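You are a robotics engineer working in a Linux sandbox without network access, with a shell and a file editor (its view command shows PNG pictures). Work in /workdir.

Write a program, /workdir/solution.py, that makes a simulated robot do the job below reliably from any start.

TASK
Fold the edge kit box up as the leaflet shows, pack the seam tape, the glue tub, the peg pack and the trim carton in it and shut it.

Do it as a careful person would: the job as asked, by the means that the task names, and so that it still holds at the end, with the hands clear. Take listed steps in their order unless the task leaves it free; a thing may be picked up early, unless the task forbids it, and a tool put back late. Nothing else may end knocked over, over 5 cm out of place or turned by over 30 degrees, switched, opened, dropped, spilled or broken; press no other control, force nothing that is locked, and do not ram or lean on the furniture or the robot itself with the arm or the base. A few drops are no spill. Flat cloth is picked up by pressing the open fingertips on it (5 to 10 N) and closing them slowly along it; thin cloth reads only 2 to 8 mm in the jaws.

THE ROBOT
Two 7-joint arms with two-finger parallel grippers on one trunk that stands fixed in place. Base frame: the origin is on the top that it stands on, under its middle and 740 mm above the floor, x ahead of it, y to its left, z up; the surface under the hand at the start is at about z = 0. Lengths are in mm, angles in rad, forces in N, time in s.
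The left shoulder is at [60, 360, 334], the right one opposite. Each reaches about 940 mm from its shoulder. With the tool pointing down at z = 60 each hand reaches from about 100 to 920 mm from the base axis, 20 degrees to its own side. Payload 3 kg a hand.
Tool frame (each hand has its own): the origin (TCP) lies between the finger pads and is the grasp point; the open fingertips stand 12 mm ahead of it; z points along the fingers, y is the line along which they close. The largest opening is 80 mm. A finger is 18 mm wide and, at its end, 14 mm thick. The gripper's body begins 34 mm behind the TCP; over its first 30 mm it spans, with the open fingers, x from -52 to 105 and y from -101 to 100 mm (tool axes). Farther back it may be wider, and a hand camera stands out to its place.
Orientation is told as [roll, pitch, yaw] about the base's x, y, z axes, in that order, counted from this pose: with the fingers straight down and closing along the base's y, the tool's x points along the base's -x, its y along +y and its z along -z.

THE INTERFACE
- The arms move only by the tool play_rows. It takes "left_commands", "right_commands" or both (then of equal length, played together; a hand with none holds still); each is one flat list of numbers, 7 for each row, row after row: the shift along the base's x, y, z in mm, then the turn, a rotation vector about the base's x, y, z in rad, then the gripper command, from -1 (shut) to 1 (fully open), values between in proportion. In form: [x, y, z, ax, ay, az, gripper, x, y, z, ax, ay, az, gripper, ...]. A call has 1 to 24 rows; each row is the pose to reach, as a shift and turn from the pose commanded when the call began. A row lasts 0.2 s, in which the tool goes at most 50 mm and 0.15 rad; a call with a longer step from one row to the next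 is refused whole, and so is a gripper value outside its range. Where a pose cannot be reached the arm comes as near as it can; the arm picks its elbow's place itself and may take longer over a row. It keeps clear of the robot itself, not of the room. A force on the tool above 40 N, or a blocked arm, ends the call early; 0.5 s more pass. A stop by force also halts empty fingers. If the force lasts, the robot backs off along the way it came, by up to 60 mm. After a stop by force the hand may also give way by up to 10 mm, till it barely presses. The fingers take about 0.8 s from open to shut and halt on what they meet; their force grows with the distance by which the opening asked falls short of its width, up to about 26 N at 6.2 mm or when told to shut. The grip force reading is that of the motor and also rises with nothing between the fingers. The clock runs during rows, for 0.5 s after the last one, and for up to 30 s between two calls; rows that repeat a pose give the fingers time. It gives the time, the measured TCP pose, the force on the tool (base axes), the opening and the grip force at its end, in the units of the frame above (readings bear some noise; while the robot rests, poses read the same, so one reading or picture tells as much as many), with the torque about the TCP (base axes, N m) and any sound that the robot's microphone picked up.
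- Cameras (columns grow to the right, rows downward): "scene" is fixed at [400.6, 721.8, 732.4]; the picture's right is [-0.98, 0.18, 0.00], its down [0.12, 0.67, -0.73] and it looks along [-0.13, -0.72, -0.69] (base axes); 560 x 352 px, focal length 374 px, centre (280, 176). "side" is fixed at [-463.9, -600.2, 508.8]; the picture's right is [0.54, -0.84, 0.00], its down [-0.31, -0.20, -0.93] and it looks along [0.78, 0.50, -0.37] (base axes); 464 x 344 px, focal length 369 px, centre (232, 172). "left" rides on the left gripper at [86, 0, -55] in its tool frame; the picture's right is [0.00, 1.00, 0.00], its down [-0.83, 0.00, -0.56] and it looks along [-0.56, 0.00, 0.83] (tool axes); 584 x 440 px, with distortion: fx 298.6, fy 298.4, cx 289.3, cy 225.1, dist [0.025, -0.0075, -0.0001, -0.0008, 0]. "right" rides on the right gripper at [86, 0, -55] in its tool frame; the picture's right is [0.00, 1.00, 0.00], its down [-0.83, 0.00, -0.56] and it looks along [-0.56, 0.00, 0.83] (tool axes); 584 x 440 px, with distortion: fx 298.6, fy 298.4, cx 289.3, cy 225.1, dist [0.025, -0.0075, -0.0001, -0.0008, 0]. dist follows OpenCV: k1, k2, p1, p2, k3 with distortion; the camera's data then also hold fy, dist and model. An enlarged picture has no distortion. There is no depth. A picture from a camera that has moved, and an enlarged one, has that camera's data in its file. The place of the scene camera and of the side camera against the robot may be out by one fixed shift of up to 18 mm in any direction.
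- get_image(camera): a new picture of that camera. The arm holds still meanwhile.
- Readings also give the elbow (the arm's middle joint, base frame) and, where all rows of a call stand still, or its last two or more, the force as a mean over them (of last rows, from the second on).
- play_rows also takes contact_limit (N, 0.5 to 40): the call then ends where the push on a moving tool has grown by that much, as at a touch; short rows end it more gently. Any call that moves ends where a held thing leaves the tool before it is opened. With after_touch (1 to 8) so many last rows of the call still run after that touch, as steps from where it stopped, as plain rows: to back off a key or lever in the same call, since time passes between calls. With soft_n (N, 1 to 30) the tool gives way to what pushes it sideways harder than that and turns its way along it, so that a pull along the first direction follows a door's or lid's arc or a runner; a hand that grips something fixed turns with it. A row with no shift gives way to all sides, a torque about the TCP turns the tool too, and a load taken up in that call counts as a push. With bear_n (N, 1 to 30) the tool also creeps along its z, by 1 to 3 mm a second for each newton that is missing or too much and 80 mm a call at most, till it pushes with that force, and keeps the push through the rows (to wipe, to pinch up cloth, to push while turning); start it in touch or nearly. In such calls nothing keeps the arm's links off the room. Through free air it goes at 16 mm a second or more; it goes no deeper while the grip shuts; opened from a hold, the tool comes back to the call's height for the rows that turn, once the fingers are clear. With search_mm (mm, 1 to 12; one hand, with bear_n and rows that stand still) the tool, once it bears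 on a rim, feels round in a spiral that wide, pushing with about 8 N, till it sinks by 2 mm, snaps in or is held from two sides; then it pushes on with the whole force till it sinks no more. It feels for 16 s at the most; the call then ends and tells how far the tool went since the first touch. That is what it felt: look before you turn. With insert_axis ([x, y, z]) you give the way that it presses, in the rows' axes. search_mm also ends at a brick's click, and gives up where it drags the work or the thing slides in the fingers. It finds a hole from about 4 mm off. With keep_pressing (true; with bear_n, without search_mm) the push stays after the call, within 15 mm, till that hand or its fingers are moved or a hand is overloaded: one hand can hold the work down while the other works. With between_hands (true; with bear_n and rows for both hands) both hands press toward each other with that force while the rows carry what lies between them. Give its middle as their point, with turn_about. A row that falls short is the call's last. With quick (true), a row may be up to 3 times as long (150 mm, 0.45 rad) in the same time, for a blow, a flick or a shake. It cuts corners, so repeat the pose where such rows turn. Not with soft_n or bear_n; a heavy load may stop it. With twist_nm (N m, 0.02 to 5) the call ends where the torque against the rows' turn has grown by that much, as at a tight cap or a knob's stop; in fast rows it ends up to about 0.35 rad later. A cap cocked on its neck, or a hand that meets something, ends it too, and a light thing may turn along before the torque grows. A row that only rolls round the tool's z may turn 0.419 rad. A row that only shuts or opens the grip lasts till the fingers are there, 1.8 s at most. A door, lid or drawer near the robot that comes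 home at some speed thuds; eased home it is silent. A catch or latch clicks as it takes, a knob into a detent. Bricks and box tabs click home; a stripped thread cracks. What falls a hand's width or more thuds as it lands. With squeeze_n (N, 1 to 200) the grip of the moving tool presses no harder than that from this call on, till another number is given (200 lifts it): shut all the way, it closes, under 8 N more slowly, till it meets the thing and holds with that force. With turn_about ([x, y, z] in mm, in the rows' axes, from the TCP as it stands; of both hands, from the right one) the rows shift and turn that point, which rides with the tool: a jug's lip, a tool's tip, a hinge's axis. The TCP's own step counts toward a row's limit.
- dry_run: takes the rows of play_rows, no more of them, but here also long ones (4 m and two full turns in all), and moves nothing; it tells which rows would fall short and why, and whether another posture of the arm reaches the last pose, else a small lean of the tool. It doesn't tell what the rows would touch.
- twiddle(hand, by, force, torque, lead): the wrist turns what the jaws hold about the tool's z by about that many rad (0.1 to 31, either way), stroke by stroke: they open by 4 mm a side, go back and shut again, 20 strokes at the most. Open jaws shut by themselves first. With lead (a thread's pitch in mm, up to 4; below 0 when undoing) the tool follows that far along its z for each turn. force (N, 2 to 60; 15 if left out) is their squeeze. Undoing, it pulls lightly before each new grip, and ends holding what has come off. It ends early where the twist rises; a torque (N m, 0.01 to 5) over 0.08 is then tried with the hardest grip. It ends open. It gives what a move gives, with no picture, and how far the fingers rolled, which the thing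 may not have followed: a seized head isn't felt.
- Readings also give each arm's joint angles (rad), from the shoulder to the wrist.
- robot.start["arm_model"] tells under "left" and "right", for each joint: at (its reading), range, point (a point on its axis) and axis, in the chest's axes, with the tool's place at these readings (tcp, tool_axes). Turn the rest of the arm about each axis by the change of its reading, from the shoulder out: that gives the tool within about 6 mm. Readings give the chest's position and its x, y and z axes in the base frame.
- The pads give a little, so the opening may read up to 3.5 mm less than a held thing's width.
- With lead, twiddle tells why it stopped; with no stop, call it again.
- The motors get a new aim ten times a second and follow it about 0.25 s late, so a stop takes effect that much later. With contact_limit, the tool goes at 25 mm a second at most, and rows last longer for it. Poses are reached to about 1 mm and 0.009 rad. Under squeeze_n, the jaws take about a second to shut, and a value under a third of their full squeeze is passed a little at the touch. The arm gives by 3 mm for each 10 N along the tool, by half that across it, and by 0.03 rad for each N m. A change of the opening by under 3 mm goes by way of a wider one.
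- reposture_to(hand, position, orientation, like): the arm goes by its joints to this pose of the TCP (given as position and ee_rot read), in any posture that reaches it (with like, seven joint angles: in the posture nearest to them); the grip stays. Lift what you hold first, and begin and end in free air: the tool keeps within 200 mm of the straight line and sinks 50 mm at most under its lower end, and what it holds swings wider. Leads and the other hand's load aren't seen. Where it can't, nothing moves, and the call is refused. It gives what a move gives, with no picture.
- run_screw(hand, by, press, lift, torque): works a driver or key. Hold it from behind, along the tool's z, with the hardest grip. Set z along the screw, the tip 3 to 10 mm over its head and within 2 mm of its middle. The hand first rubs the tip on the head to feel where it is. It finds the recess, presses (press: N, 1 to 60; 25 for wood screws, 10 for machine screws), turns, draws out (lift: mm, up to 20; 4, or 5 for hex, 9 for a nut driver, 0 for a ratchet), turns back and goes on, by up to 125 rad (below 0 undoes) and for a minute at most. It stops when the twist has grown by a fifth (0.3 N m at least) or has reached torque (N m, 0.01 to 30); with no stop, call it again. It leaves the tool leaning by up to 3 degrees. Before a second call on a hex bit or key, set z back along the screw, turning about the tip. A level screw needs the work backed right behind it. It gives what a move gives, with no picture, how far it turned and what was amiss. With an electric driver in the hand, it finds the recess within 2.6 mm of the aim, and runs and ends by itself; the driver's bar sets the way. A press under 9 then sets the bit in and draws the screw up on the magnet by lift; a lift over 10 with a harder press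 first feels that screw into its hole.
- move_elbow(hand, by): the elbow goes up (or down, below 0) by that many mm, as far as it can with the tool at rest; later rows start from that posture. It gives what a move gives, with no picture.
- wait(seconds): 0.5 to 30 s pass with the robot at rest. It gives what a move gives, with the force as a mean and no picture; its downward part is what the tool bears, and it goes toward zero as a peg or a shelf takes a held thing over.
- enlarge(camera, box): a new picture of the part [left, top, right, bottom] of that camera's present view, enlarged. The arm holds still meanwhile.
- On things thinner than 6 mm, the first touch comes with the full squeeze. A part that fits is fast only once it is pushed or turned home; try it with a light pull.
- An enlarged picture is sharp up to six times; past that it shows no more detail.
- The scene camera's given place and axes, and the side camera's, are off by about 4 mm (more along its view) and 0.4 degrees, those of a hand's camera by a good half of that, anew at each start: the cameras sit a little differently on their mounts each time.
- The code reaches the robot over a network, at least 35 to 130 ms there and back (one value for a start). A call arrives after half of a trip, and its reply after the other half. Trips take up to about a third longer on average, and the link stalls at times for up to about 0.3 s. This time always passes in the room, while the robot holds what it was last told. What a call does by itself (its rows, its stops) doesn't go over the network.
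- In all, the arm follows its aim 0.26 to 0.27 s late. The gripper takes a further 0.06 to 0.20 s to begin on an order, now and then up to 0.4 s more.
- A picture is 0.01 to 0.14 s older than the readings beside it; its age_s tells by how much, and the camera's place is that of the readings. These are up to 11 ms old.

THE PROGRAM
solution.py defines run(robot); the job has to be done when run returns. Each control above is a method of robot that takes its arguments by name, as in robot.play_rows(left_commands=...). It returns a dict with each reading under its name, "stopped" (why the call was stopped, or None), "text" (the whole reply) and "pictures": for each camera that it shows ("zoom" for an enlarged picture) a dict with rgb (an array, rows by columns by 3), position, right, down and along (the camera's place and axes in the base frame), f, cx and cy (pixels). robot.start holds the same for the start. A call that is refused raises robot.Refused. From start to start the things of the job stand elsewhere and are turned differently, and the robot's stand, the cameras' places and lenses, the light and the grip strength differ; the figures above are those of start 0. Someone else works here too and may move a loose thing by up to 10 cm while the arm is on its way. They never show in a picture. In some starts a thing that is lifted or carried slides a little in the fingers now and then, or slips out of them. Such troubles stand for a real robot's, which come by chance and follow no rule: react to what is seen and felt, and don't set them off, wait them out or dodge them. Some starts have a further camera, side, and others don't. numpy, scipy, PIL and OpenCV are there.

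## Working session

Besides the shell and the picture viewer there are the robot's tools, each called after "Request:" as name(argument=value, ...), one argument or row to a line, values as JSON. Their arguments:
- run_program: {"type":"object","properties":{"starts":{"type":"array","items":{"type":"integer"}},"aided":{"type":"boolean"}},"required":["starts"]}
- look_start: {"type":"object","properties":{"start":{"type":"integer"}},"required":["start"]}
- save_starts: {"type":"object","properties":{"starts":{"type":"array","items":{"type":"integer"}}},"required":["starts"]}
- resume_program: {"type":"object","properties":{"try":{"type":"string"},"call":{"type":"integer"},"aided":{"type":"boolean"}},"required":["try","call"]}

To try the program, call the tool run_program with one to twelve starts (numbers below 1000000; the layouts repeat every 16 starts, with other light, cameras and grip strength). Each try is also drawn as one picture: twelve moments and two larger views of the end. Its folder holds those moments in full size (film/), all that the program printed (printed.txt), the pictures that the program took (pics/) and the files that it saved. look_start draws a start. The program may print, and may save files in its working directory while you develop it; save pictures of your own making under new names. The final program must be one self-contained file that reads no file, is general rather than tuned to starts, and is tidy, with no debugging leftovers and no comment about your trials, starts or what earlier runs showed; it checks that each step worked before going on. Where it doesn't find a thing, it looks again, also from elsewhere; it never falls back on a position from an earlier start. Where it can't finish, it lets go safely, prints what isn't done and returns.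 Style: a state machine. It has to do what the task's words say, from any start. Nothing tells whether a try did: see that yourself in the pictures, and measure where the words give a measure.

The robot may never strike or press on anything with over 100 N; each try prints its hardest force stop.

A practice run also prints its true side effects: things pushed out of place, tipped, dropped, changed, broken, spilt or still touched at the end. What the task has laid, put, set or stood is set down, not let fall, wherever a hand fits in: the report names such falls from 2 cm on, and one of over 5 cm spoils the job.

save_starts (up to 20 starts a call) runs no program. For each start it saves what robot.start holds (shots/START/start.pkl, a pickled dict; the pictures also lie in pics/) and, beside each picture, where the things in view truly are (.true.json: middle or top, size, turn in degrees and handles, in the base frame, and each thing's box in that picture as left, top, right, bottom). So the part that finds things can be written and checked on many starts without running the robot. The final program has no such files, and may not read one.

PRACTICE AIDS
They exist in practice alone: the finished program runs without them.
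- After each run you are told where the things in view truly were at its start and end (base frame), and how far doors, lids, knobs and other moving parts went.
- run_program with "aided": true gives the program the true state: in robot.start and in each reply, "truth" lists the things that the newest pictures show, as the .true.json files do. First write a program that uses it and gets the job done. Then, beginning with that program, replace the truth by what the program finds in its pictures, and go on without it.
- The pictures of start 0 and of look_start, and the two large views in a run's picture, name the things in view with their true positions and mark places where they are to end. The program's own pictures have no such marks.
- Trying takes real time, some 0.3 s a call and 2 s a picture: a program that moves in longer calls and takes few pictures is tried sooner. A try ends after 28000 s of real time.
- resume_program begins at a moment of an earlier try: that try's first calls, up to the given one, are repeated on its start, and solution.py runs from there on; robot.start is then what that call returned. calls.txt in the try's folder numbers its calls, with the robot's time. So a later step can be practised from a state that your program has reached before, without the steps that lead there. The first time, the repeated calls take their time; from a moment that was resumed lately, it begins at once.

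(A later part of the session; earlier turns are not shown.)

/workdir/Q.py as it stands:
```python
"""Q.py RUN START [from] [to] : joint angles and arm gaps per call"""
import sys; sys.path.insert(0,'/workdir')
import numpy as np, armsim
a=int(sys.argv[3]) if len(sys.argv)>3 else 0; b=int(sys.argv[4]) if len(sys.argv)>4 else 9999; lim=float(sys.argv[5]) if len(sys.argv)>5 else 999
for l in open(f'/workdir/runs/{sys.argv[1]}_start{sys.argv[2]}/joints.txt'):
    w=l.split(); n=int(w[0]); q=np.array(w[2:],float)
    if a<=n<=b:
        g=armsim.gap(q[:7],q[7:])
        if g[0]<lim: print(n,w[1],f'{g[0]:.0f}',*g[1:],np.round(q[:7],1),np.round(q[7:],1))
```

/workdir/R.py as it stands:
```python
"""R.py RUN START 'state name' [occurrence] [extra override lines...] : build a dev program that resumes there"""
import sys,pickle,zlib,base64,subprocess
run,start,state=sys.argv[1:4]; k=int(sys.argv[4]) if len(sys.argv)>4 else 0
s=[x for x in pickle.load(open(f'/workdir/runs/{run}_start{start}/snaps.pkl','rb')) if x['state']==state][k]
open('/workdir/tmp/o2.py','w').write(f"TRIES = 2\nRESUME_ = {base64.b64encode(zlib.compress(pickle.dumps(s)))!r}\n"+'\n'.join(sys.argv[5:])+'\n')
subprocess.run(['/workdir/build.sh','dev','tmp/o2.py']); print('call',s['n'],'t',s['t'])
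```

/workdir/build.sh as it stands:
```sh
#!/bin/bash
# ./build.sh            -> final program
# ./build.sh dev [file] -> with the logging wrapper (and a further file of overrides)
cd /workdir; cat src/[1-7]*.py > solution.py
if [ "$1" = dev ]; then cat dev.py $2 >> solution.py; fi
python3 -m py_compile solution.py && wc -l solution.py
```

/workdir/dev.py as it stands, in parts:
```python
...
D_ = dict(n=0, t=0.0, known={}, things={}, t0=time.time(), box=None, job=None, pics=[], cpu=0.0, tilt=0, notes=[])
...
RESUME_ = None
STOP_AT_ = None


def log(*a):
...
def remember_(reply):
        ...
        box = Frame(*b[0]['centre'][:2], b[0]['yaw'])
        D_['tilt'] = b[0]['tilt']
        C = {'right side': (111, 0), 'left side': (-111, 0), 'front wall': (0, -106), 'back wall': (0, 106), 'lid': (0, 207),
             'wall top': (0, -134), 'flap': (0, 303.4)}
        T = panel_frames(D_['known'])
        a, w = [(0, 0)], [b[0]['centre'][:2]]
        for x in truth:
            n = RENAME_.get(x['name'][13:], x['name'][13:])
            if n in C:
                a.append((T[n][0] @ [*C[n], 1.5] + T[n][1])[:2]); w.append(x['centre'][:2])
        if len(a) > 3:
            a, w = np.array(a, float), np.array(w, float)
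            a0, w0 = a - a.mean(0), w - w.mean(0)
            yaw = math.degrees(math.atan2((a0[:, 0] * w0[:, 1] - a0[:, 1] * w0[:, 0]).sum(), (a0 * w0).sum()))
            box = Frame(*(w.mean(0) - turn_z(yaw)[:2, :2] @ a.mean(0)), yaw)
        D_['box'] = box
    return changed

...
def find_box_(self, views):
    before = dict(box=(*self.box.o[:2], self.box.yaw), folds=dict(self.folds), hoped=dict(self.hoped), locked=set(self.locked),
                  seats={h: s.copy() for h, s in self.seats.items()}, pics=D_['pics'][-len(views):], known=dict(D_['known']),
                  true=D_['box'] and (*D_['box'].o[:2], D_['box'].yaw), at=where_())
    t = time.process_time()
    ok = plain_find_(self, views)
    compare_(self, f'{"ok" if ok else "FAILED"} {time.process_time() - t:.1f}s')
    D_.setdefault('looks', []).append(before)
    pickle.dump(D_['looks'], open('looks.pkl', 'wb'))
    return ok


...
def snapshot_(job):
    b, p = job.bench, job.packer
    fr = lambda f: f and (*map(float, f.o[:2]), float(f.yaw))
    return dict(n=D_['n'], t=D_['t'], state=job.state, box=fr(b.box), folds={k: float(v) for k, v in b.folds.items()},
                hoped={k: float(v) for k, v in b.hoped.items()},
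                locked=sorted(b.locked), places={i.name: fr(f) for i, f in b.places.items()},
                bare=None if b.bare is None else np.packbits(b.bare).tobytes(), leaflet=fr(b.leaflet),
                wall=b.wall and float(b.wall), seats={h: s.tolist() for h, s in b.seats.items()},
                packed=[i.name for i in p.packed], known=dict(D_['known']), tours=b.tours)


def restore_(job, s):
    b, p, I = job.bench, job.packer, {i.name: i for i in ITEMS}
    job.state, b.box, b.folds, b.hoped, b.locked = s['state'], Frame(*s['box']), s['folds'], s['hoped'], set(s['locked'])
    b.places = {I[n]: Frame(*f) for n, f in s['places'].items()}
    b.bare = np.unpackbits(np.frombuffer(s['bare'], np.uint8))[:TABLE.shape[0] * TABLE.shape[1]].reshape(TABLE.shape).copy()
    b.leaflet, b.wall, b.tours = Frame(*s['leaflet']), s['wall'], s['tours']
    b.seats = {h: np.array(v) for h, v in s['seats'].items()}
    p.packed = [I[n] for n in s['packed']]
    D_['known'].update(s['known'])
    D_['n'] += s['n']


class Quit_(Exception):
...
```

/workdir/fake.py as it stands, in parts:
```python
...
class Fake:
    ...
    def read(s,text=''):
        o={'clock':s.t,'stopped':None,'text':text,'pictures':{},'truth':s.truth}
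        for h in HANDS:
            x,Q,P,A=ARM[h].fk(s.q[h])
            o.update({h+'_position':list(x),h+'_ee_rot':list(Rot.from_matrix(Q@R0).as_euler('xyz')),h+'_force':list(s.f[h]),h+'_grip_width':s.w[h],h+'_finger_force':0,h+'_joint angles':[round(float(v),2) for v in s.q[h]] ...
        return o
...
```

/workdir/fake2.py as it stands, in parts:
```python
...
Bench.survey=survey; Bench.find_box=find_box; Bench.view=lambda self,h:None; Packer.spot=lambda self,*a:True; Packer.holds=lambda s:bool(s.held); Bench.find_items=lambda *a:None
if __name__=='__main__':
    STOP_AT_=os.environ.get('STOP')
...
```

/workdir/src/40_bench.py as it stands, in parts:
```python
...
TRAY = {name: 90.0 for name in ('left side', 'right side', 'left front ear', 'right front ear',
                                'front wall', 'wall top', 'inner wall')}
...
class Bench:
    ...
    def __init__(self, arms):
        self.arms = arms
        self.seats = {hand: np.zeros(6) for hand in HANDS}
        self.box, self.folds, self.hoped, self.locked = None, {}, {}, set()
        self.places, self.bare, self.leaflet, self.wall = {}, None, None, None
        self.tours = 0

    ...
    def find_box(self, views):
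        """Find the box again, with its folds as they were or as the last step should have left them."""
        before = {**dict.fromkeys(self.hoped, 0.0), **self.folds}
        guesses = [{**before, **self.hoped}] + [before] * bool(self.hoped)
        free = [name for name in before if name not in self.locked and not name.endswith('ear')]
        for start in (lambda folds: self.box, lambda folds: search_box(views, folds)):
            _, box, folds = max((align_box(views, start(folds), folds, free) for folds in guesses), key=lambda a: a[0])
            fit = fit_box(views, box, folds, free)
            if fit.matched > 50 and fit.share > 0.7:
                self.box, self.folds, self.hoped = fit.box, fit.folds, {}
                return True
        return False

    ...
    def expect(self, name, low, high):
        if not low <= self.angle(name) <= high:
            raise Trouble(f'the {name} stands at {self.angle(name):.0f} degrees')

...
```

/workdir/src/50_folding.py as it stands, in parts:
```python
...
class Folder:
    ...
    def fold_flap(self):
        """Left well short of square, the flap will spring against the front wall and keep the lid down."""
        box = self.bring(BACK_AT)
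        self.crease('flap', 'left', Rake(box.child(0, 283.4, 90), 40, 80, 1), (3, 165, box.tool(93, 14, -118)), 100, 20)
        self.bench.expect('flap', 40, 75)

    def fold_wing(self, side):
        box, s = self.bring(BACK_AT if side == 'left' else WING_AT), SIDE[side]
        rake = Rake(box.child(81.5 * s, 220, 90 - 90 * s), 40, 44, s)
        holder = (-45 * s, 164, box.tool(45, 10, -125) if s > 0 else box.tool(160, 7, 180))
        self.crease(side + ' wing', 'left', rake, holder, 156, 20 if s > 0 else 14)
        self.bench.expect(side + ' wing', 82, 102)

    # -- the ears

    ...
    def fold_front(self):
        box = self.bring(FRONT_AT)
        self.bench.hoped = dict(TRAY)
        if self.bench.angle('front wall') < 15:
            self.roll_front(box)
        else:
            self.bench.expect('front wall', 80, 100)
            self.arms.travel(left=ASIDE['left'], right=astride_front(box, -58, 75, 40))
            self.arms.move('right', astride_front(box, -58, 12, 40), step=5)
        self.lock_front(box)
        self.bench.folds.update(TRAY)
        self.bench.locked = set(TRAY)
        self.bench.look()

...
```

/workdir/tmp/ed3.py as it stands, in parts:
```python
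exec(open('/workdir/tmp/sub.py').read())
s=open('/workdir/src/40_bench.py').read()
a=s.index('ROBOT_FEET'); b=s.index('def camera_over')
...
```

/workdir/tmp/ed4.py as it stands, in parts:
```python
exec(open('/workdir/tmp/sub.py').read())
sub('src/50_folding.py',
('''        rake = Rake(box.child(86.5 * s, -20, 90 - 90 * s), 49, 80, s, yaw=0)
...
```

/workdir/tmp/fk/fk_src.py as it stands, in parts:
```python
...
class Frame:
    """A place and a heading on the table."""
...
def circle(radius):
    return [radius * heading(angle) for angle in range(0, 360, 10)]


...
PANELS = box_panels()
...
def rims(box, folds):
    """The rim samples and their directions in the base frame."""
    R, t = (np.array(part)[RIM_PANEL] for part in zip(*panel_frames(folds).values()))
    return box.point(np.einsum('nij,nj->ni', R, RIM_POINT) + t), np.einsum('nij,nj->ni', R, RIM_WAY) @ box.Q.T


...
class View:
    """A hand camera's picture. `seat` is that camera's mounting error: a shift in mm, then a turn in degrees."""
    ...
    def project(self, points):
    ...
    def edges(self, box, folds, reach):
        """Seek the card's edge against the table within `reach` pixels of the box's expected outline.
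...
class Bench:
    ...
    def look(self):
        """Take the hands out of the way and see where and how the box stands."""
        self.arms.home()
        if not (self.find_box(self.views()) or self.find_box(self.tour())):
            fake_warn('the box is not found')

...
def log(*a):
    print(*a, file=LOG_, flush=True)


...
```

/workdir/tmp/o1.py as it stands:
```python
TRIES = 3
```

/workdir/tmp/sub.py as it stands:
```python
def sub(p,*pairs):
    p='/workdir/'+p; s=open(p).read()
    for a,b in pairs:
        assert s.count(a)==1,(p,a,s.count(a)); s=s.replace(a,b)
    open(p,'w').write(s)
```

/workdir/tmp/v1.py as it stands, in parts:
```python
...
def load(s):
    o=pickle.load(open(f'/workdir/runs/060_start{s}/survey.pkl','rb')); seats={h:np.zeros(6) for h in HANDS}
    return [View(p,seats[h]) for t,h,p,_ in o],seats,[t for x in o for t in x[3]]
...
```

```bash
cd /workdir; sed -n '/=== turn in the back/,/=== pack the seam/p' runs/066_start11/log.txt | grep -v "look:2\|hold_down:2\|lift_edge:\(8\|9\|12\|14\|17\)<" | sed -e 's/ F([-0-1]\{1,2\}\.[0-9],[-0-1]\{1,2\}\.[0-9],[-0-1]\{1,2\}\.[0-9])//g' -e 's/<[a-z_]*:[0-9]*//' -e 's/ t[0-9]* / /' -e 's/\.[0-9]\([,)]\)/\1/g' | cut -c1-170
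```

```text
=== turn in the back ears | call 266 real 114
267 hold_side:4   R(86,-45,83) w35.9 |  (268,-13,27)
268 hold_side:5   R(85,-46,23) w35.9 |  (268,-13,27)
269 hold_side:6   R(86,-46,24) w2.6 |  (267,-13,27)
270 carry:1   L(-5,365,248) w79.9 R(86,-45,25) w2.6 |  (276,-194,-6)
  FIT ok 0.0s (277,-194,-5) n247 0.95 err(0,-0,0) 
273 turn_ear:12   L(-83,126,81) w44.8 |  (276,-193,-6)
274 turn_ear:13   L(-82,125,25) w44.8 |  (276,-193,-6)
275 turn_ear:15   L(-33,51,26) w45.0 | LBE=156 (276,-194,-5)
276 turn_ear:16 wait  |  (276,-194,-5)
277 turn_ear:17   L(-22,103,27) w44.8 | LBE=91 (277,-194,-5)
278 turn_ear:18   L(-21,105,88) w44.8 |  (277,-194,-5)
279 turn_ear:12   L(83,127,85) w44.8 |  (277,-194,-5)
280 turn_ear:13   L(83,125,31) w44.8 |  (277,-194,-5)
281 turn_ear:15   L(34,49,27) w44.8 | RBE=160 (277,-193,-6)
282 turn_ear:16 wait  |  (277,-193,-6)
283 turn_ear:17   L(23,103,29) w44.9 | RBE=93 (276,-193,-6)
284 turn_ear:18   L(23,103,87) w44.9 |  (276,-193,-6)
285 let_go:1   R(86,-45,25) w31.6 |  (276,-193,-6)
  FIT ok 0.1s (277,-194,-6) n320 1.00 err(0,-0,-0) LBE=90/91 RBE=90/93
=== crease the flap | call 291 real 237
292 crease:4   L(1,342,70) w80.1 R(2,164,83) w0.4 |  (276,-193,-6)
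294 hold_down:3   R(3,165,6) w0.4 |  (276,-193,-6) touch
295 hold_down:5   R(2,165,4) F(-0,-2,19) w0.4 |  (276,-193,-6)
300 lift_edge:10   L(-0,338,1) w80.1 R(2,165,4) F(-0,-2,25) w0.4 |  (276,-193,-6) touch
304 lift_edge:21   L(0,333,6) w80.2 R(3,165,4) F(-0,-5,24) w0.4 | FL=11 (276,-194,-6)
305 lift_edge:21   L(0,327,21) F(0,11,2) w80.2 R(3,165,4) F(-0,-5,24) w0.4 | FL=33 (276,-194,-6)
306 crease:12   L(-0,283,31) F(-0,2,-0) w80.1 R(3,165,4) F(0,-6,25) w0.4 | FL=110 (276,-194,-6)
307 crease:14 wait  L(-0,283,31) F(-0,2,0) w80.1 R(3,165,4) F(-0,-6,25) w0.4 |  (276,-194,-6)
308 crease:15   L(-0,320,23) w80.2 R(3,165,4) F(-0,-6,24) w0.4 | FL=63 (276,-194,-6)
  FIT ok 0.1s (276,-195,-6) n327 1.00 err(0,-0,0) FL=62/63 LBE=90/91 RBE=90/93
=== crease the left wing | call 313 real 313
314 crease:4   L(-139,219,70) w43.9 R(47,162,85) w0.2 |  (276,-194,-6)
316 hold_down:3   R(46,162,4) w0.2 |  (276,-194,-6) touch
317 hold_down:5   R(46,162,3) F(-0,-4,20) w0.2 |  (276,-194,-6)
322 lift_edge:10   L(-134,218,1) w44.3 R(46,162,3) F(-0,-5,24) w0.2 |  (276,-194,-6) touch
326 lift_edge:21   L(-132,216,7) F(-12,1,-2) w43.5 R(46,163,3) F(3,-5,23) w0.2 | LW=10 (277,-193,-6)
327 lift_edge:21   L(-127,216,21) F(-12,1,1) w43.4 R(46,162,3) F(4,-4,26) w0.2 | LW=32 (277,-193,-6)
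328 crease:12   L(-61,215,16) F(-2,-0,2) w43.8 R(46,162,3) F(5,-5,25) w0.2 | LW=153 (277,-193,-6)
329 crease:14 wait  L(-61,215,16) F(-2,-0,1) w43.8 R(46,162,3) F(4,-4,26) w0.2 |  (277,-193,-6)
330 crease:15   L(-102,216,31) w44.2 R(46,163,3) F(4,-4,25) w0.2 | LW=90 (277,-193,-6)
  FIT ok 0.1s (276,-195,-6) n345 1.00 err(0,-0,-0) LW=90/90 FL=62/63 LBE=90/91 RBE=90/93
=== crease the right wing | call 335 real 373
336 bring:15   R(135,-353,317) w80.1 |  (275,-194,-6)
337 hold_side:4   L(-85,23,83) w35.6 |  (275,-194,-6)
338 hold_side:5   L(-87,24,23) w35.6 |  (275,-194,-6)
339 hold_side:6   L(-86,24,24) w2.6 |  (276,-194,-6)
340 carry:1   L(-86,24,24) w2.6 |  (325,-98,33)
341 let_go:1   L(-86,24,24) w31.6 |  (325,-99,33)
  FIT ok 0.1s (325,-100,33) n377 0.98 err(0,-1,-0) LW=91/90 FL=62/63 LBE=90/91 RBE=90/93
348 crease:4   L(139,219,70) w44.0 R(-44,163,84) w0.1 |  (325,-99,33)
350 hold_down:3   R(-44,163,5) w0.1 |  (325,-99,33) touch
351 hold_down:5   R(-44,163,4) F(-5,-2,20) w0.1 |  (325,-99,33)
356 lift_edge:10   L(134,218,0) w44.0 R(-44,163,4) F(-5,-2,25) w0.1 |  (325,-99,33) touch
360 lift_edge:21   L(132,216,7) F(12,0,-1) w43.6 R(-44,163,4) F(-5,0,25) w0.1 | RW=12 (325,-97,33)
361 lift_edge:21   L(127,216,21) F(10,2,0) w43.2 R(-44,163,4) F(-6,-0,25) w0.1 | RW=34 (325,-97,33)
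362 crease:12   L(61,216,12) F(2,1,1) w44.3 R(-44,163,4) F(-6,0,24) w0.1 | RW=156 (325,-97,33)
363 crease:14 wait  L(61,216,12) F(3,-0,1) w44.3 R(-44,163,4) F(-6,0,25) w0.1 |  (325,-97,33)
364 crease:15   L(102,217,30) w43.8 R(-44,163,4) F(-5,0,25) w0.1 | RW=92 (325,-97,33)
  FIT ok 0.1s (326,-98,33) n375 1.00 err(0,-1,0) RW=93/92 LW=91/90 FL=63/63 LBE=90/91 RBE=90/93
=== lift the lid | call 369 real 444
370 hold_side:4   R(-86,-45,84) w36.3 |  (325,-98,33)
371 hold_side:5   R(-86,-45,24) w36.3 |  (325,-98,33)
372 hold_side:6   R(-86,-45,25) w2.9 |  (326,-97,33)
373 lift_lid:8   L(82,249,74) w31.9 |  (326,-97,33)
374 lift_lid:9   L(82,250,21) w31.9 |  (326,-97,33)
375 lift_lid:10   L(82,250,21) w2.9 | RW=90 (326,-97,33)
376 lift_lid:13   L(81,224,94) F(2,4,-0) w2.9 R(-85,-40,24) F(-1,-3,0) w2.9 | LS=92 LID=13 (329,-105,33) tilt1
377 lift_lid:14   L(77,160,155) F(1,2,1) w2.9 R(-83,-12,24) F(-0,-3,-0) w2.9 | LID=9 (345,-132,30)
378 lift_lid:15 wait  L(78,160,155) F(1,2,1) w2.9 R(-83,-11,24) F(-1,-2,0) w2.9 |  (345,-132,31)
379 lift_lid:16   L(81,220,100) w2.9 | LID=4 (330,-105,33)
380 let_go:1   L(81,217,100) w31.6 | LID=-0 (329,-103,33)
381 lift_lid:18   L(79,188,151) w31.6 |  (329,-103,33)
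382 let_go:1   R(-86,-40,25) w31.6 |  (329,-103,33)
  FIT ok 0.2s (326,-98,33) n357 0.99 err(0,5,0) BW=22/-0 LID=1/-0 RW=90/90 LW=89/90 FL=63/63 LBE=90/91 RBE=90/93
=== raise the back wall | call 387 real 516
388 hold_side:4   R(-86,-45,83) w36.5 | BW=24 (326,-98,33)
389 hold_side:5   R(-87,-46,23) w36.5 |  (326,-98,33)
390 hold_side:6   R(-86,-46,23) w2.9 |  (325,-99,33)
391 carry:1   R(-85,-50,26) w2.9 | LS=92 (315,-53,-9) tilt2
392 let_go:1   R(-86,-50,24) w31.7 |  (316,-54,-9)
  FIT ok 0.1s (317,-55,-9) n333 0.95 err(1,-0,0) BW=22/23 LID=-0/-1 RW=89/90 LW=89/90 FL=60/63 LBE=90/91 RBE=90/93
398 hold_side:4   R(88,-46,84) w36.1 |  (316,-54,-9)
399 hold_side:5   R(87,-44,25) w36.1 |  (316,-54,-9)
400 hold_side:6   R(86,-44,25) w2.9 |  (317,-55,-9)
401 raise_lid:15   L(-38,307,146) w60.0 ql(0.01,-0.44,0.29,3.03,0.82,0.67,-2.15) |  (317,-55,-9)
402 raise_lid:16   L(-37,297,56) w60.0 |  (317,-55,-9)
403 raise_lid:17   L(-0,146,168) w60.0 | LID=9 (312,-104,-4)
404 raise_lid:17   L(1,109,142) w60.3 | LID=24 (313,-116,0)
405 raise_back_wall:4 wait  |  (313,-116,0)
406 raise_back_wall:5   L(-33,305,53) w60.1 | LID=10 (315,-67,-8)
407 raise_back_wall:5   L(-34,309,57) w60.1 |  (315,-67,-8)
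408 raise_back_wall:6   L(-38,296,208) w60.1 | BW=42 (317,-55,-9)
409 let_go:1   R(86,-44,25) w31.7 |  (317,-55,-9)
  FIT ok 0.2s (318,-56,-9) n218 0.86 err(1,-0,0) BW=44/42 LID=7/10 RW=52/90 LW=88/90 FL=89/63 LBE=90/91 RBE=90/93
=== pack the seam tape | call 414 real 621
```

View /workdir/runs/066_start11/film.png

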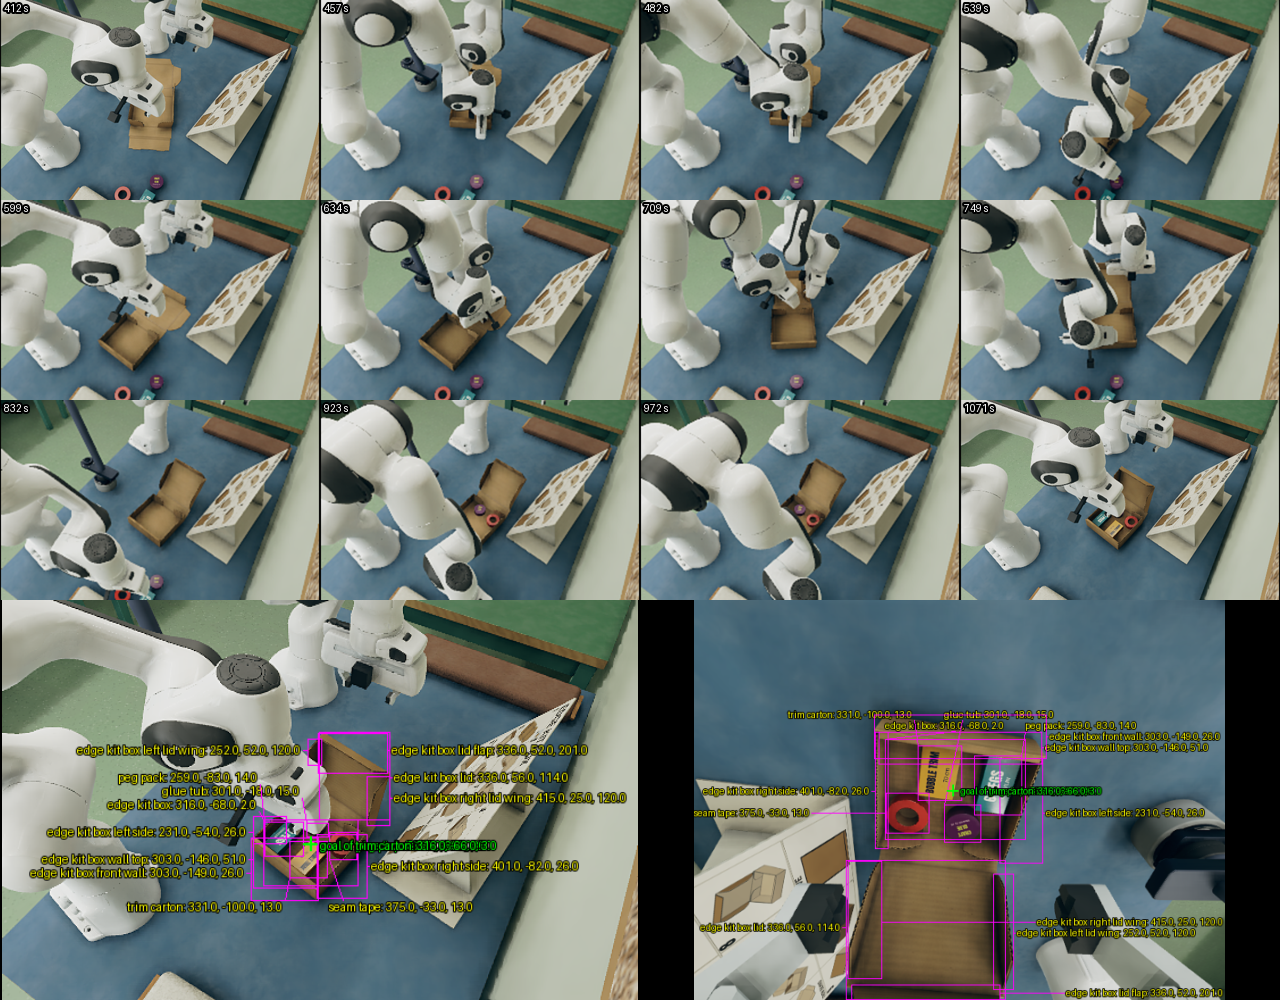

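```bash
cd /workdir; cat > V.sh <<'E'
#!/bin/bash
# ./V.sh RUN START 'from' 'to' : compact log
sed -n "/$3/,/${4:-=== END}/p" runs/$1_start$2/log.txt | grep -v "look:2\|hold_down:2\|lift_edge:\(8\|9\|12\|14\|17\)<\|dry \[\]" | sed -e 's/ F([-0-1]\{1,2\}\.[0-9],[-0-1]\{1,2\}\.[0-9],[-0-1]\{1,2\}\.[0-9])//g' -e 's/<[a-z_]*:[0-9]*//' -e 's/ t[0-9]* / /' -e 's/\.[0-9]\([,)]\)/\1/g' -e 's/ pic .*//' -e 's/ [LR]BE=90\/[0-9]*//g' | cut -c1-${W:-170}
E
chmod +x V.sh; ./V.sh 066 11 "=== pack the seam" "TROUBLE" | grep -v "take:\|convey"
```

```text
=== pack the seam tape | call 414 real 621
415 get_at:3   L(1,492,318) w79.9 |  (317,-55,-9)
  SPOT seam tape 1.79 (372,-376,0) moved(-1,0) err(0,1) 0 z[0, 19.0] tilt0
425 lower:2   R(17,43,17) w55.8 |  (317,-55,-9)
426 lower:3   R(17,44,9) w55.8 |  (317,-55,-9) touch
427 release:1   R(17,44,9) w61.4 |  (317,-55,-9)
428 pack:16   R(16,42,41) w61.4 |  (317,-55,-9)
429 slide:6   R(-29,42,40) w0.7 |  (317,-55,-9)
430 slide:7   R(-28,41,11) w0.2 |  (317,-55,-9)
431 slide:9   R(11,41,10) w0.2 |  (317,-55,-9)
432 slide:10   R(9,40,10) w0.2 |  (317,-55,-9)
433 check_packed:2   R(9,41,87) w0.2 |  (317,-55,-9)
434 check_packed:3   R(0,-0,170) w80.0 |  (317,-55,-9)
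  SPOT seam tape 1.61 (379,-21,0) moved(4,0) err(2,0) 0 z[3, 22.0] tilt0 inbox(53,44)
  FIT ok 0.1s (318,-55,-9) n225 0.91 err(1,-0,-0) BW=41/42 LID=10/10 RW=41/90 LW=89/90 FL=65/63
=== pack the glue tub | call 439 real 676
440 get_at:3   L(2,491,316) w79.9 |  (317,-55,-9)
  SPOT glue tub 1.63 (452,-278,0) moved(0,1) err(1,0) 0 z[0, 23.0] tilt0
450 lower:2   R(-21,45,19) w48.2 |  (317,-55,-9)
451 lower:3   R(-22,46,10) w48.2 |  (317,-55,-9) touch
452 release:1   R(-22,46,10) w58.6 |  (317,-55,-9)
453 pack:16   R(-23,45,42) w58.6 |  (317,-55,-9)
454 check_packed:2   R(-23,44,88) w58.6 |  (317,-55,-9)
455 check_packed:3   R(2,-0,170) w80.1 |  (317,-55,-9)
  SPOT glue tub 1.58 (302,-7,0) moved(0,-1) err(-0,-1) 0 z[3, 26.0] tilt0 inbox(-23,45)
  FIT ok 0.1s (318,-55,-9) n226 0.91 err(1,-0,0) BW=40/42 LID=12/10 RW=42/90 LW=89/90 FL=65/63
=== pack the peg pack | call 460 real 716
461 get_at:3   L(3,492,318) w79.9 |  (317,-55,-9)
  SPOT peg pack 1.79 (453,-358,-90) moved(0,0) err(1,0) 0 z[0, 22.0] tilt0
471 lower:2   R(4,-24,18) w39.9 |  (317,-55,-9)
472 lower:3   R(5,-24,9) w39.9 |  (317,-55,-9) touch
473 release:1   R(5,-24,9) w47.8 |  (317,-55,-9)
474 pack:16   R(3,-25,42) w47.8 |  (317,-55,-9)
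475 slide:6   R(41,-25,42) w0.2 |  (317,-55,-9)
476 slide:7   R(41,-25,11) w0.2 |  (317,-55,-9)
477 slide:9   R(-19,-24,12) w0.2 |  (317,-55,-9)
478 slide:10   R(-17,-25,11) w0.2 |  (317,-55,-9)
479 check_packed:2   R(-16,-26,88) w0.2 |  (317,-55,-9)
480 check_packed:3   R(2,-0,168) w79.8 |  (317,-55,-9)
  SPOT peg pack 1.14 (262,-70,82) moved(0,0) err(1,-0) 1 z[3, 25.0] tilt0 inbox(-53,-24)
  FIT ok 0.1s (318,-55,-9) n227 0.90 err(0,-0,0) BW=39/42 LID=13/10 RW=37/90 LW=89/90 FL=64/63
=== pack the trim carton | call 485 real 763
486 get_at:3   L(1,490,317) w79.9 |  (317,-55,-9)
  SPOT trim carton 1.70 (529,-361,-90) moved(0,1) err(0,3) 0 z[0, 20.0] tilt0
496 lower:2   R(20,-24,18) w44.3 |  (317,-55,-9)
497 lower:3   R(19,-25,10) w44.3 |  (317,-55,-9) touch
498 release:1   R(20,-26,11) w53.2 |  (317,-55,-9)
499 pack:16   R(19,-26,43) w53.2 |  (317,-55,-9)
500 check_packed:2   R(19,-26,87) w53.2 |  (317,-55,-9)
501 check_packed:3   R(1,0,170) w80.2 |  (317,-55,-9)
  SPOT trim carton 0.71 (334,-85,80) moved(2,-2) err(1,0) -1 z[3, 23.0] tilt0 inbox(20,-26)
  FIT ok 0.1s (318,-55,-9) n225 0.91 err(0,-0,0) BW=39/42 LID=13/9 RW=41/90 LW=89/90 FL=64/63
=== shut the lid | call 506 real 810
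507 hold_side:4   R(87,-44,84) w36.4 |  (317,-55,-9)
508 hold_side:5   R(87,-45,24) w36.4 |  (317,-55,-9)
509 hold_side:6   R(86,-45,24) w3.0 |  (318,-55,-9)
510 raise_lid:15   L(-20,253,225) w59.9 |  (317,-55,-9)
511 raise_lid:16   L(-20,242,134) w59.9 |  (317,-55,-9)
512 raise_lid:17   L(-0,94,142) w59.9 | LID=24 (313,-102,-1)
513 shut_lid:19   L(-13,33,123) w49.9 R(86,-45,24) w3.0 | LID=37 BW=91 (317,-56,-9)
514 let_go:1   R(86,-45,24) w31.7 |  (317,-56,-9)
515 shut_lid:21   R(34,-132,106) w0.2 |  (318,-56,-9)
516 shut_lid:22   L(-15,8,86) w49.8 | LID=65 (316,-61,-9)
  FIT FAILED 0.4s (317,-63,-8) n47 0.57 err(0,-1,0) BW=91/90 LID=64/64 RW=47/89 LW=97/90 FL=64/63
*** TROUBLE in shut the lid: the box is not where it was
```

```bash
cd /workdir; ls runs/066_start11/pics | sed -n '1,4p'; cat > tmp/ov.py <<'E'
"""ov.py RUN START k : overlay of look number k"""
import sys,pickle,json,glob; sys.path.insert(0,'/workdir')
exec(''.join(open(p).read() for p in sorted(glob.glob('/workdir/src/[1-4]*.py'))))
def load_look(d,k):
    L=pickle.load(open(d+'/looks.pkl','rb'))[k]; views=[]; imgs=[]
    off=0
    files=sorted(glob.glob(d+'/pics/*.png'))
    allp=[]
    for n,cam in L['pics']:
        f=[x for x in files if int(x.split('/')[-1].split('_')[0])==n-OFF and cam in x.split('/')[-1]][0]
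        j=json.load(open(f[:-4]+'.json')); j['rgb']=cv2.imread(f)[...,::-1]
        views.append(View(j,L['seats'][cam])); imgs.append(j['rgb'][...,::-1].copy())
    return L,views,imgs
OFF=0
if __name__=='__main__':
    d=f'/workdir/runs/{sys.argv[1]}_start{sys.argv[2]}'
    if sys.argv[3]=='list':
        for k,L in enumerate(pickle.load(open(d+'/looks.pkl','rb'))): print(k,L['at'],L['pics'][-1])
        sys.exit()
    OFF=int(sys.argv[4]) if len(sys.argv)>4 else 0
    L,views,imgs=load_look(d,int(sys.argv[3]))
    box=Frame(*L['true']); folds={k:v for k,v in L['known'].items() if k in PANELS}
    for v,im in zip(views,imgs):
        i,nrm,uv,vis=v.edges(box,folds,4); P=v.project(rims(box,folds)[0])
        for p in P[vis]: cv2.circle(im,tuple(np.int32(p)),2,(0,0,255),-1)
        for p in uv: cv2.circle(im,tuple(np.int32(p)),2,(0,255,0),-1)
    cv2.imwrite('/workdir/tmp/ov.png',np.hstack(imgs))
E
python3 tmp/ov.py 066 11 list | tail -9; ls runs/066_start11/pics/*.png | tail -14 | xargs -n1 basename | tr '\n' ' '
```

```text
267_right.json
267_right.png
311_left.json
311_left.png
8 look:3<bring:23 (397, 'right')
9 look:3<raise_back_wall:8 (414, 'right')
10 look:3<pack:22 (439, 'right')
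11 look:3<pack:22 (460, 'right')
12 look:3<pack:22 (485, 'right')
13 look:3<pack:22 (506, 'right')
14 glance:2<shut_lid:24 (518, 'right')
15 look:3<recover:6 (525, 'right')
16 glance:2<shut_lid:24 (537, 'right')
521_right.png 539_right.png 542_left.png 543_right.png 547_right.png 561_right.png 564_left.png 565_right.png 577_left.png 578_right.png 584_left.png 585_right.png 596_left.png 597_right.png 
```

```bash
cd /workdir; python3 - <<'E'
s=open('tmp/ov.py').read()
s=s.replace("""        f=[x for x in files if int(x.split('/')[-1].split('_')[0])==n-OFF and cam in x.split('/')[-1]][0]
""","""        f=files[calls.index(n)-len(calls)]; assert cam in f,f
""").replace("""    files=sorted(glob.glob(d+'/pics/*.png'))
""","""    files=sorted(glob.glob(d+'/pics/*.png'),key=lambda f:int(f.split('/')[-1].split('_')[0]))
    calls=[int(l.split()[0]) for l in open(d+'/calls.txt') if 'get_image' in l]
""")
open('tmp/ov.py','w').write(s)
E
tail -3 runs/066_start11/calls.txt; tail -3 runs/066_start11/log.txt | cut -c1-100; python3 tmp/ov.py 066 11 14
```

```text
540 1069.0 s play_rows
541 1070.1 s reposture_to
542 1071.0 s reposture_to
541 t1070 let_go:11<give_up:2 reposture_to  L(-68.5,191.7,248.0) w79.9 |  (324.0,-33.2,-15.7)
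542 t1071 let_go:11<give_up:2 reposture_to  R(23.6,-136.0,248.3) w79.8 |  (324.0,-33.2,-15.7)
=== END state=shut the lid call 542 t1071 real 933
```

View /workdir/tmp/ov.png

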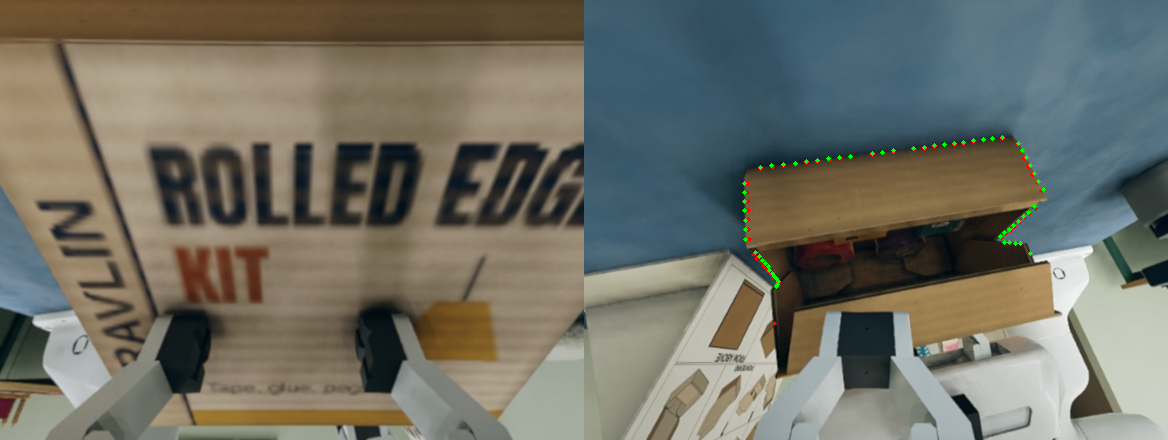

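```bash
cd /workdir; cat > tmp/e.py <<'E'
exec(open('/workdir/tmp/sub.py').read())
sub('src/50_folding.py',
("        self.bench.expect('flap', 40, 75)\n","        self.bench.expect('flap', 40, 75)\n        self.bench.settled.add('flap')\n"),
("        self.bench.expect(side + ' wing', 82, 102)\n","        self.bench.expect(side + ' wing', 82, 102)\n        self.bench.settled.add(side + ' wing')\n"),
("self.bench.locked = set(TRAY)","self.bench.settled |= set(TRAY)"))
sub('src/40_bench.py',
("self.box, self.folds, self.hoped, self.locked = None, {}, {}, set()","""self.box, self.folds = None, {}
        self.hoped = {}         # the fold angles that the present step should leave
        self.settled = set()    # the folds that are done and no longer measured"""),
("name not in self.locked","name not in self.settled"),("fit.matched > 50","fit.matched > 40"))
s=open('dev.py').read()
s=s.replace('bench.locked','bench.settled').replace('self.locked','self.settled').replace('b.locked','b.settled')
s=s.replace("            if n in C:\n","            if n in C and (n not in ('lid', 'flap') or any(y['name'].endswith('back wall') for y in truth)):\n")
s=s.replace("    D_['n'] += s['n']\n","    D_['n'] += s['n']\n    PATCH_(job)\n").replace("STOP_AT_ = None\n","STOP_AT_ = None\nPATCH_ = lambda job: None\n")
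open('dev.py','w').write(s)
E
python3 tmp/e.py; python3 R.py 066 11 'shut the lid' 0 "PATCH_ = lambda j: (j.bench.folds.update({'right wing': 92.}), j.bench.settled.update(('flap','left wing','right wing')))"
```

```text
1877 solution.py
call 506 t 999.5
```

Request:
resume_program(
  try="066_start11",
  call=506,
  aided=true,
)

```text
start 11: the program ran to its end; ended at 1064 s after 30 calls; force stops 0; side effects: none; picture: runs/067_start11/film.png
truly, at the start (base frame, mm): edge kit box middle [210.0, 52.0, 2.0], turned 14.0 degrees; seam tape middle [384.0, -320.0, 10.0], turned 88.0 degrees; edge kit box inside top [210.0, 54.0, 3.0], turned 14.0 degrees; glue tub middle [221.0, -271.0, 12.0], turned 27.0 degrees; peg pack middle [321.0, -193.0, 11.0], turned -77.0 degrees; trim carton middle [433.0, -158.0, 10.0], turned -101.0 degrees; fabric bolt middle [464.0, -480.0, 20.0], turned -89.0 degrees; box leaflet middle [579.0, 142.0, 133.0], turned -98.0 degrees; edge kit box right front ear middle [343.0, -26.0, 2.0], turned to -0.0 degrees (shut 90.0, open 0.0); edge kit box right side middle [318.0, 78.0, 2.0], turned to 0.0 degrees (shut 90.0, open 0.0); edge kit box right back ear middle [293.0, 181.0, 2.0], turned to 0.0 degrees (shut 90.0, open 0.0)
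truly, at the end (base frame, mm): seam tape middle [374.0, -26.0, 13.0], turned 64.0 degrees; edge kit box wall top middle [304.0, -139.0, 51.0], turned to 89.2 degrees (shut 90.0, open 0.0); edge kit box front wall middle [304.0, -143.0, 26.0], turned to 89.4 degrees (shut 90.0, open 0.0); edge kit box lid flap middle [306.0, -131.0, 28.0], turned to 86.1 degrees (shut 90.0, open 0.0); edge kit box inner wall middle [305.0, -136.0, 26.0], turned to 90.0 degrees (shut 90.0, open 0.0); edge kit box lid middle [317.0, -55.0, 49.0], turned to 93.6 degrees (shut 90.0, open 0.0); edge kit box left front ear middle [248.0, -131.0, 25.0], turned to 89.6 degrees (shut 90.0, open 0.0); edge kit box right lid wing middle [398.0, -69.0, 30.0], turned to 89.0 degrees (shut 90.0, open 0.0); edge kit box right side middle [401.0, -74.0, 26.0], turned to 89.7 degrees (shut 90.0, open 0.0); edge kit box left lid wing middle [235.0, -46.0, 30.0], turned to 89.1 degrees (shut 90.0, open 0.0); edge kit box left side middle [231.0, -49.0, 26.0], turned to 91.4 degrees (shut 90.0, open 0.0); edge kit box back wall middle [327.0, 20.0, 26.0], turned to 87.5 degrees (shut 90.0, open 0.0); box leaflet middle [579.0, 142.0, 133.0], turned -98.0 degrees; fabric bolt middle [464.0, -480.0, 20.0], turned -89.0 degrees
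truly, parts that move: edge kit box right front ear turns from 90 (shut) to 0 (open) degrees: -0 at the start, -0 to 93.6 on the way, 89.6 at the end; edge kit box right side turns from 90 (shut) to 0 (open) degrees: 0 at the start, 0 to 91.5 on the way, 89.7 at the end; edge kit box right back ear turns from 90 (shut) to 0 (open) degrees: 0 at the start, -3.4 to 159.8 on the way, 92.5 at the end; edge kit box left front ear turns from 90 (shut) to 0 (open) degrees: 80.4 at the start, 80.4 to 94.2 on the way, 89.6 at the end; edge kit box inner wall turns from 90 (shut) to 0 (open) degrees: 0.1 at the start, 0.1 to 107 on the way, 90 at the end; edge kit box wall top turns from 90 (shut) to 0 (open) degrees: 0.1 at the start, 0.1 to 93.8 on the way, 89.2 at the end; edge kit box front wall turns from 90 (shut) to 0 (open) degrees: 0 at the start, 0 to 90.5 on the way, 89.4 at the end; edge kit box right lid wing turns from 90 (shut) to 0 (open) degrees: 0.1 at the start, 0.1 to 156.5 on the way, 89 at the end
The box is folded, packed and shut.
```

```bash
cd /workdir; ./V.sh 067 11 "=== shut" | tail -22
```

```text
510 hold_side:6   R(86,-45,24) w2.4 |  (317,-55,-9)
511 raise_lid:15   L(-20,252,225) w59.9 |  (317,-55,-9)
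512 raise_lid:16   L(-20,241,134) w59.9 |  (317,-55,-9)
513 raise_lid:17   L(-9,45,142) w59.9 | LID=25 (317,-55,-9)
514 shut_lid:19   L(-14,33,123) w49.7 | LID=37 BW=90 (317,-56,-9)
515 let_go:1   R(86,-44,24) w31.6 |  (317,-56,-9)
516 shut_lid:21   L(-14,33,123) w49.7 R(35,-131,105) w0.0 |  (317,-56,-9)
517 shut_lid:22   L(-14,5,86) w49.7 | LID=65 (316,-59,-8)
  FIT ok 0.1s (317,-61,-8) n54 0.77 err(1,-1,0) BW=89/90 LID=67/65
520 shut_lid:26   R(36,-94,104) w0.0 |  (316,-59,-8)
521 shut_lid:27   R(36,-87,91) w0.0 | FL=71 (316,-58,-9)
522 shut_lid:28   L(-9,96,33) w40.3 |  (316,-58,-8)
523 shut_lid:29   L(-7,91,32) w40.3 | FL=75 (315,-61,-8)
524 shut_lid:32   R(36,-76,57) F(-0,-2,4) w0.0 | BW=88 FL=101 LID=78 (315,-62,-8)
525 shut_lid:33   L(-8,92,32) F(-0,2,-0) w40.3 R(36,-76,56) F(-1,-1,8) w0.0 |  (315,-62,-8)
526 shut_lid:34   L(-13,18,96) w40.3 R(36,-76,56) F(-1,-2,10) w0.0 | FL=97 LID=80 BW=86 (315,-62,-8)
527 shut_lid:35   L(-12,9,61) F(0,3,15) w40.3 R(36,-77,55) F(-1,-5,8) w0.0 | LID=88 FL=90 LBE=90 (316,-62,-8)
528 shut_lid:37   R(37,-126,93) w0.0 | LID=94 FL=86 (315,-61,-8)
529 shut_lid:38 wait  |  (315,-61,-8)
530 shut_lid:39   L(-12,9,70) w40.3 |  (315,-61,-8)
  FIT ok 0.1s (316,-62,-8) n226 0.97 err(1,-0,0) BW=88/88 LID=92/94
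=== END state=None call 536 real 831
```

View /workdir/runs/067_start11/film.png

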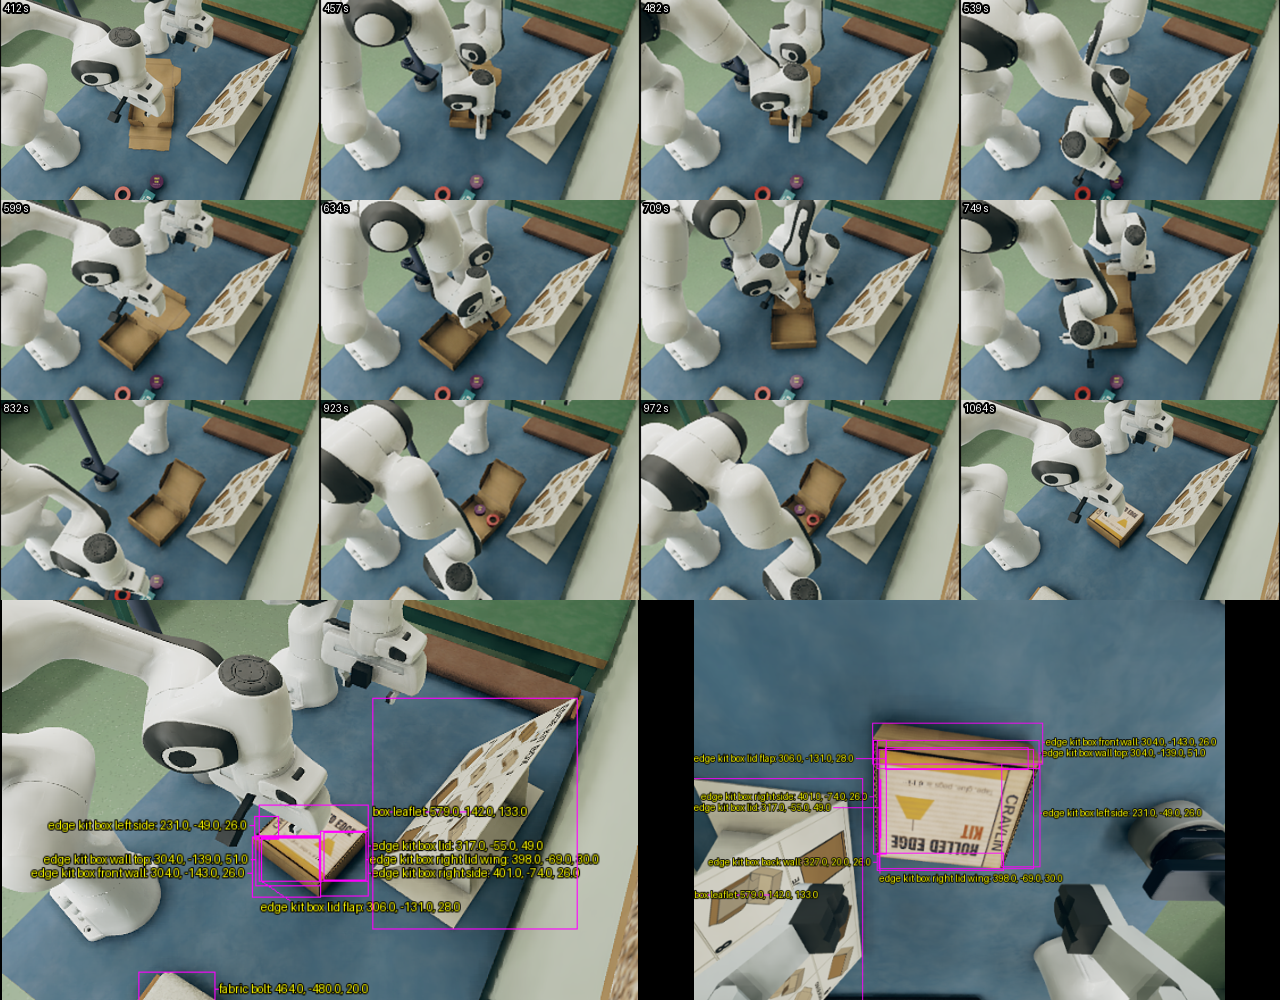

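```bash
cd /workdir; sed -i "s/box.tool(93, 14, -118)), 100, 20)/box.tool(93, 14, -118)), 95, 20)/" src/50_folding.py; echo "TRIES = 4" > tmp/o1.py; ./build.sh dev tmp/o1.py; cp -r src tmp/src_068
```

```text
1875 solution.py
```

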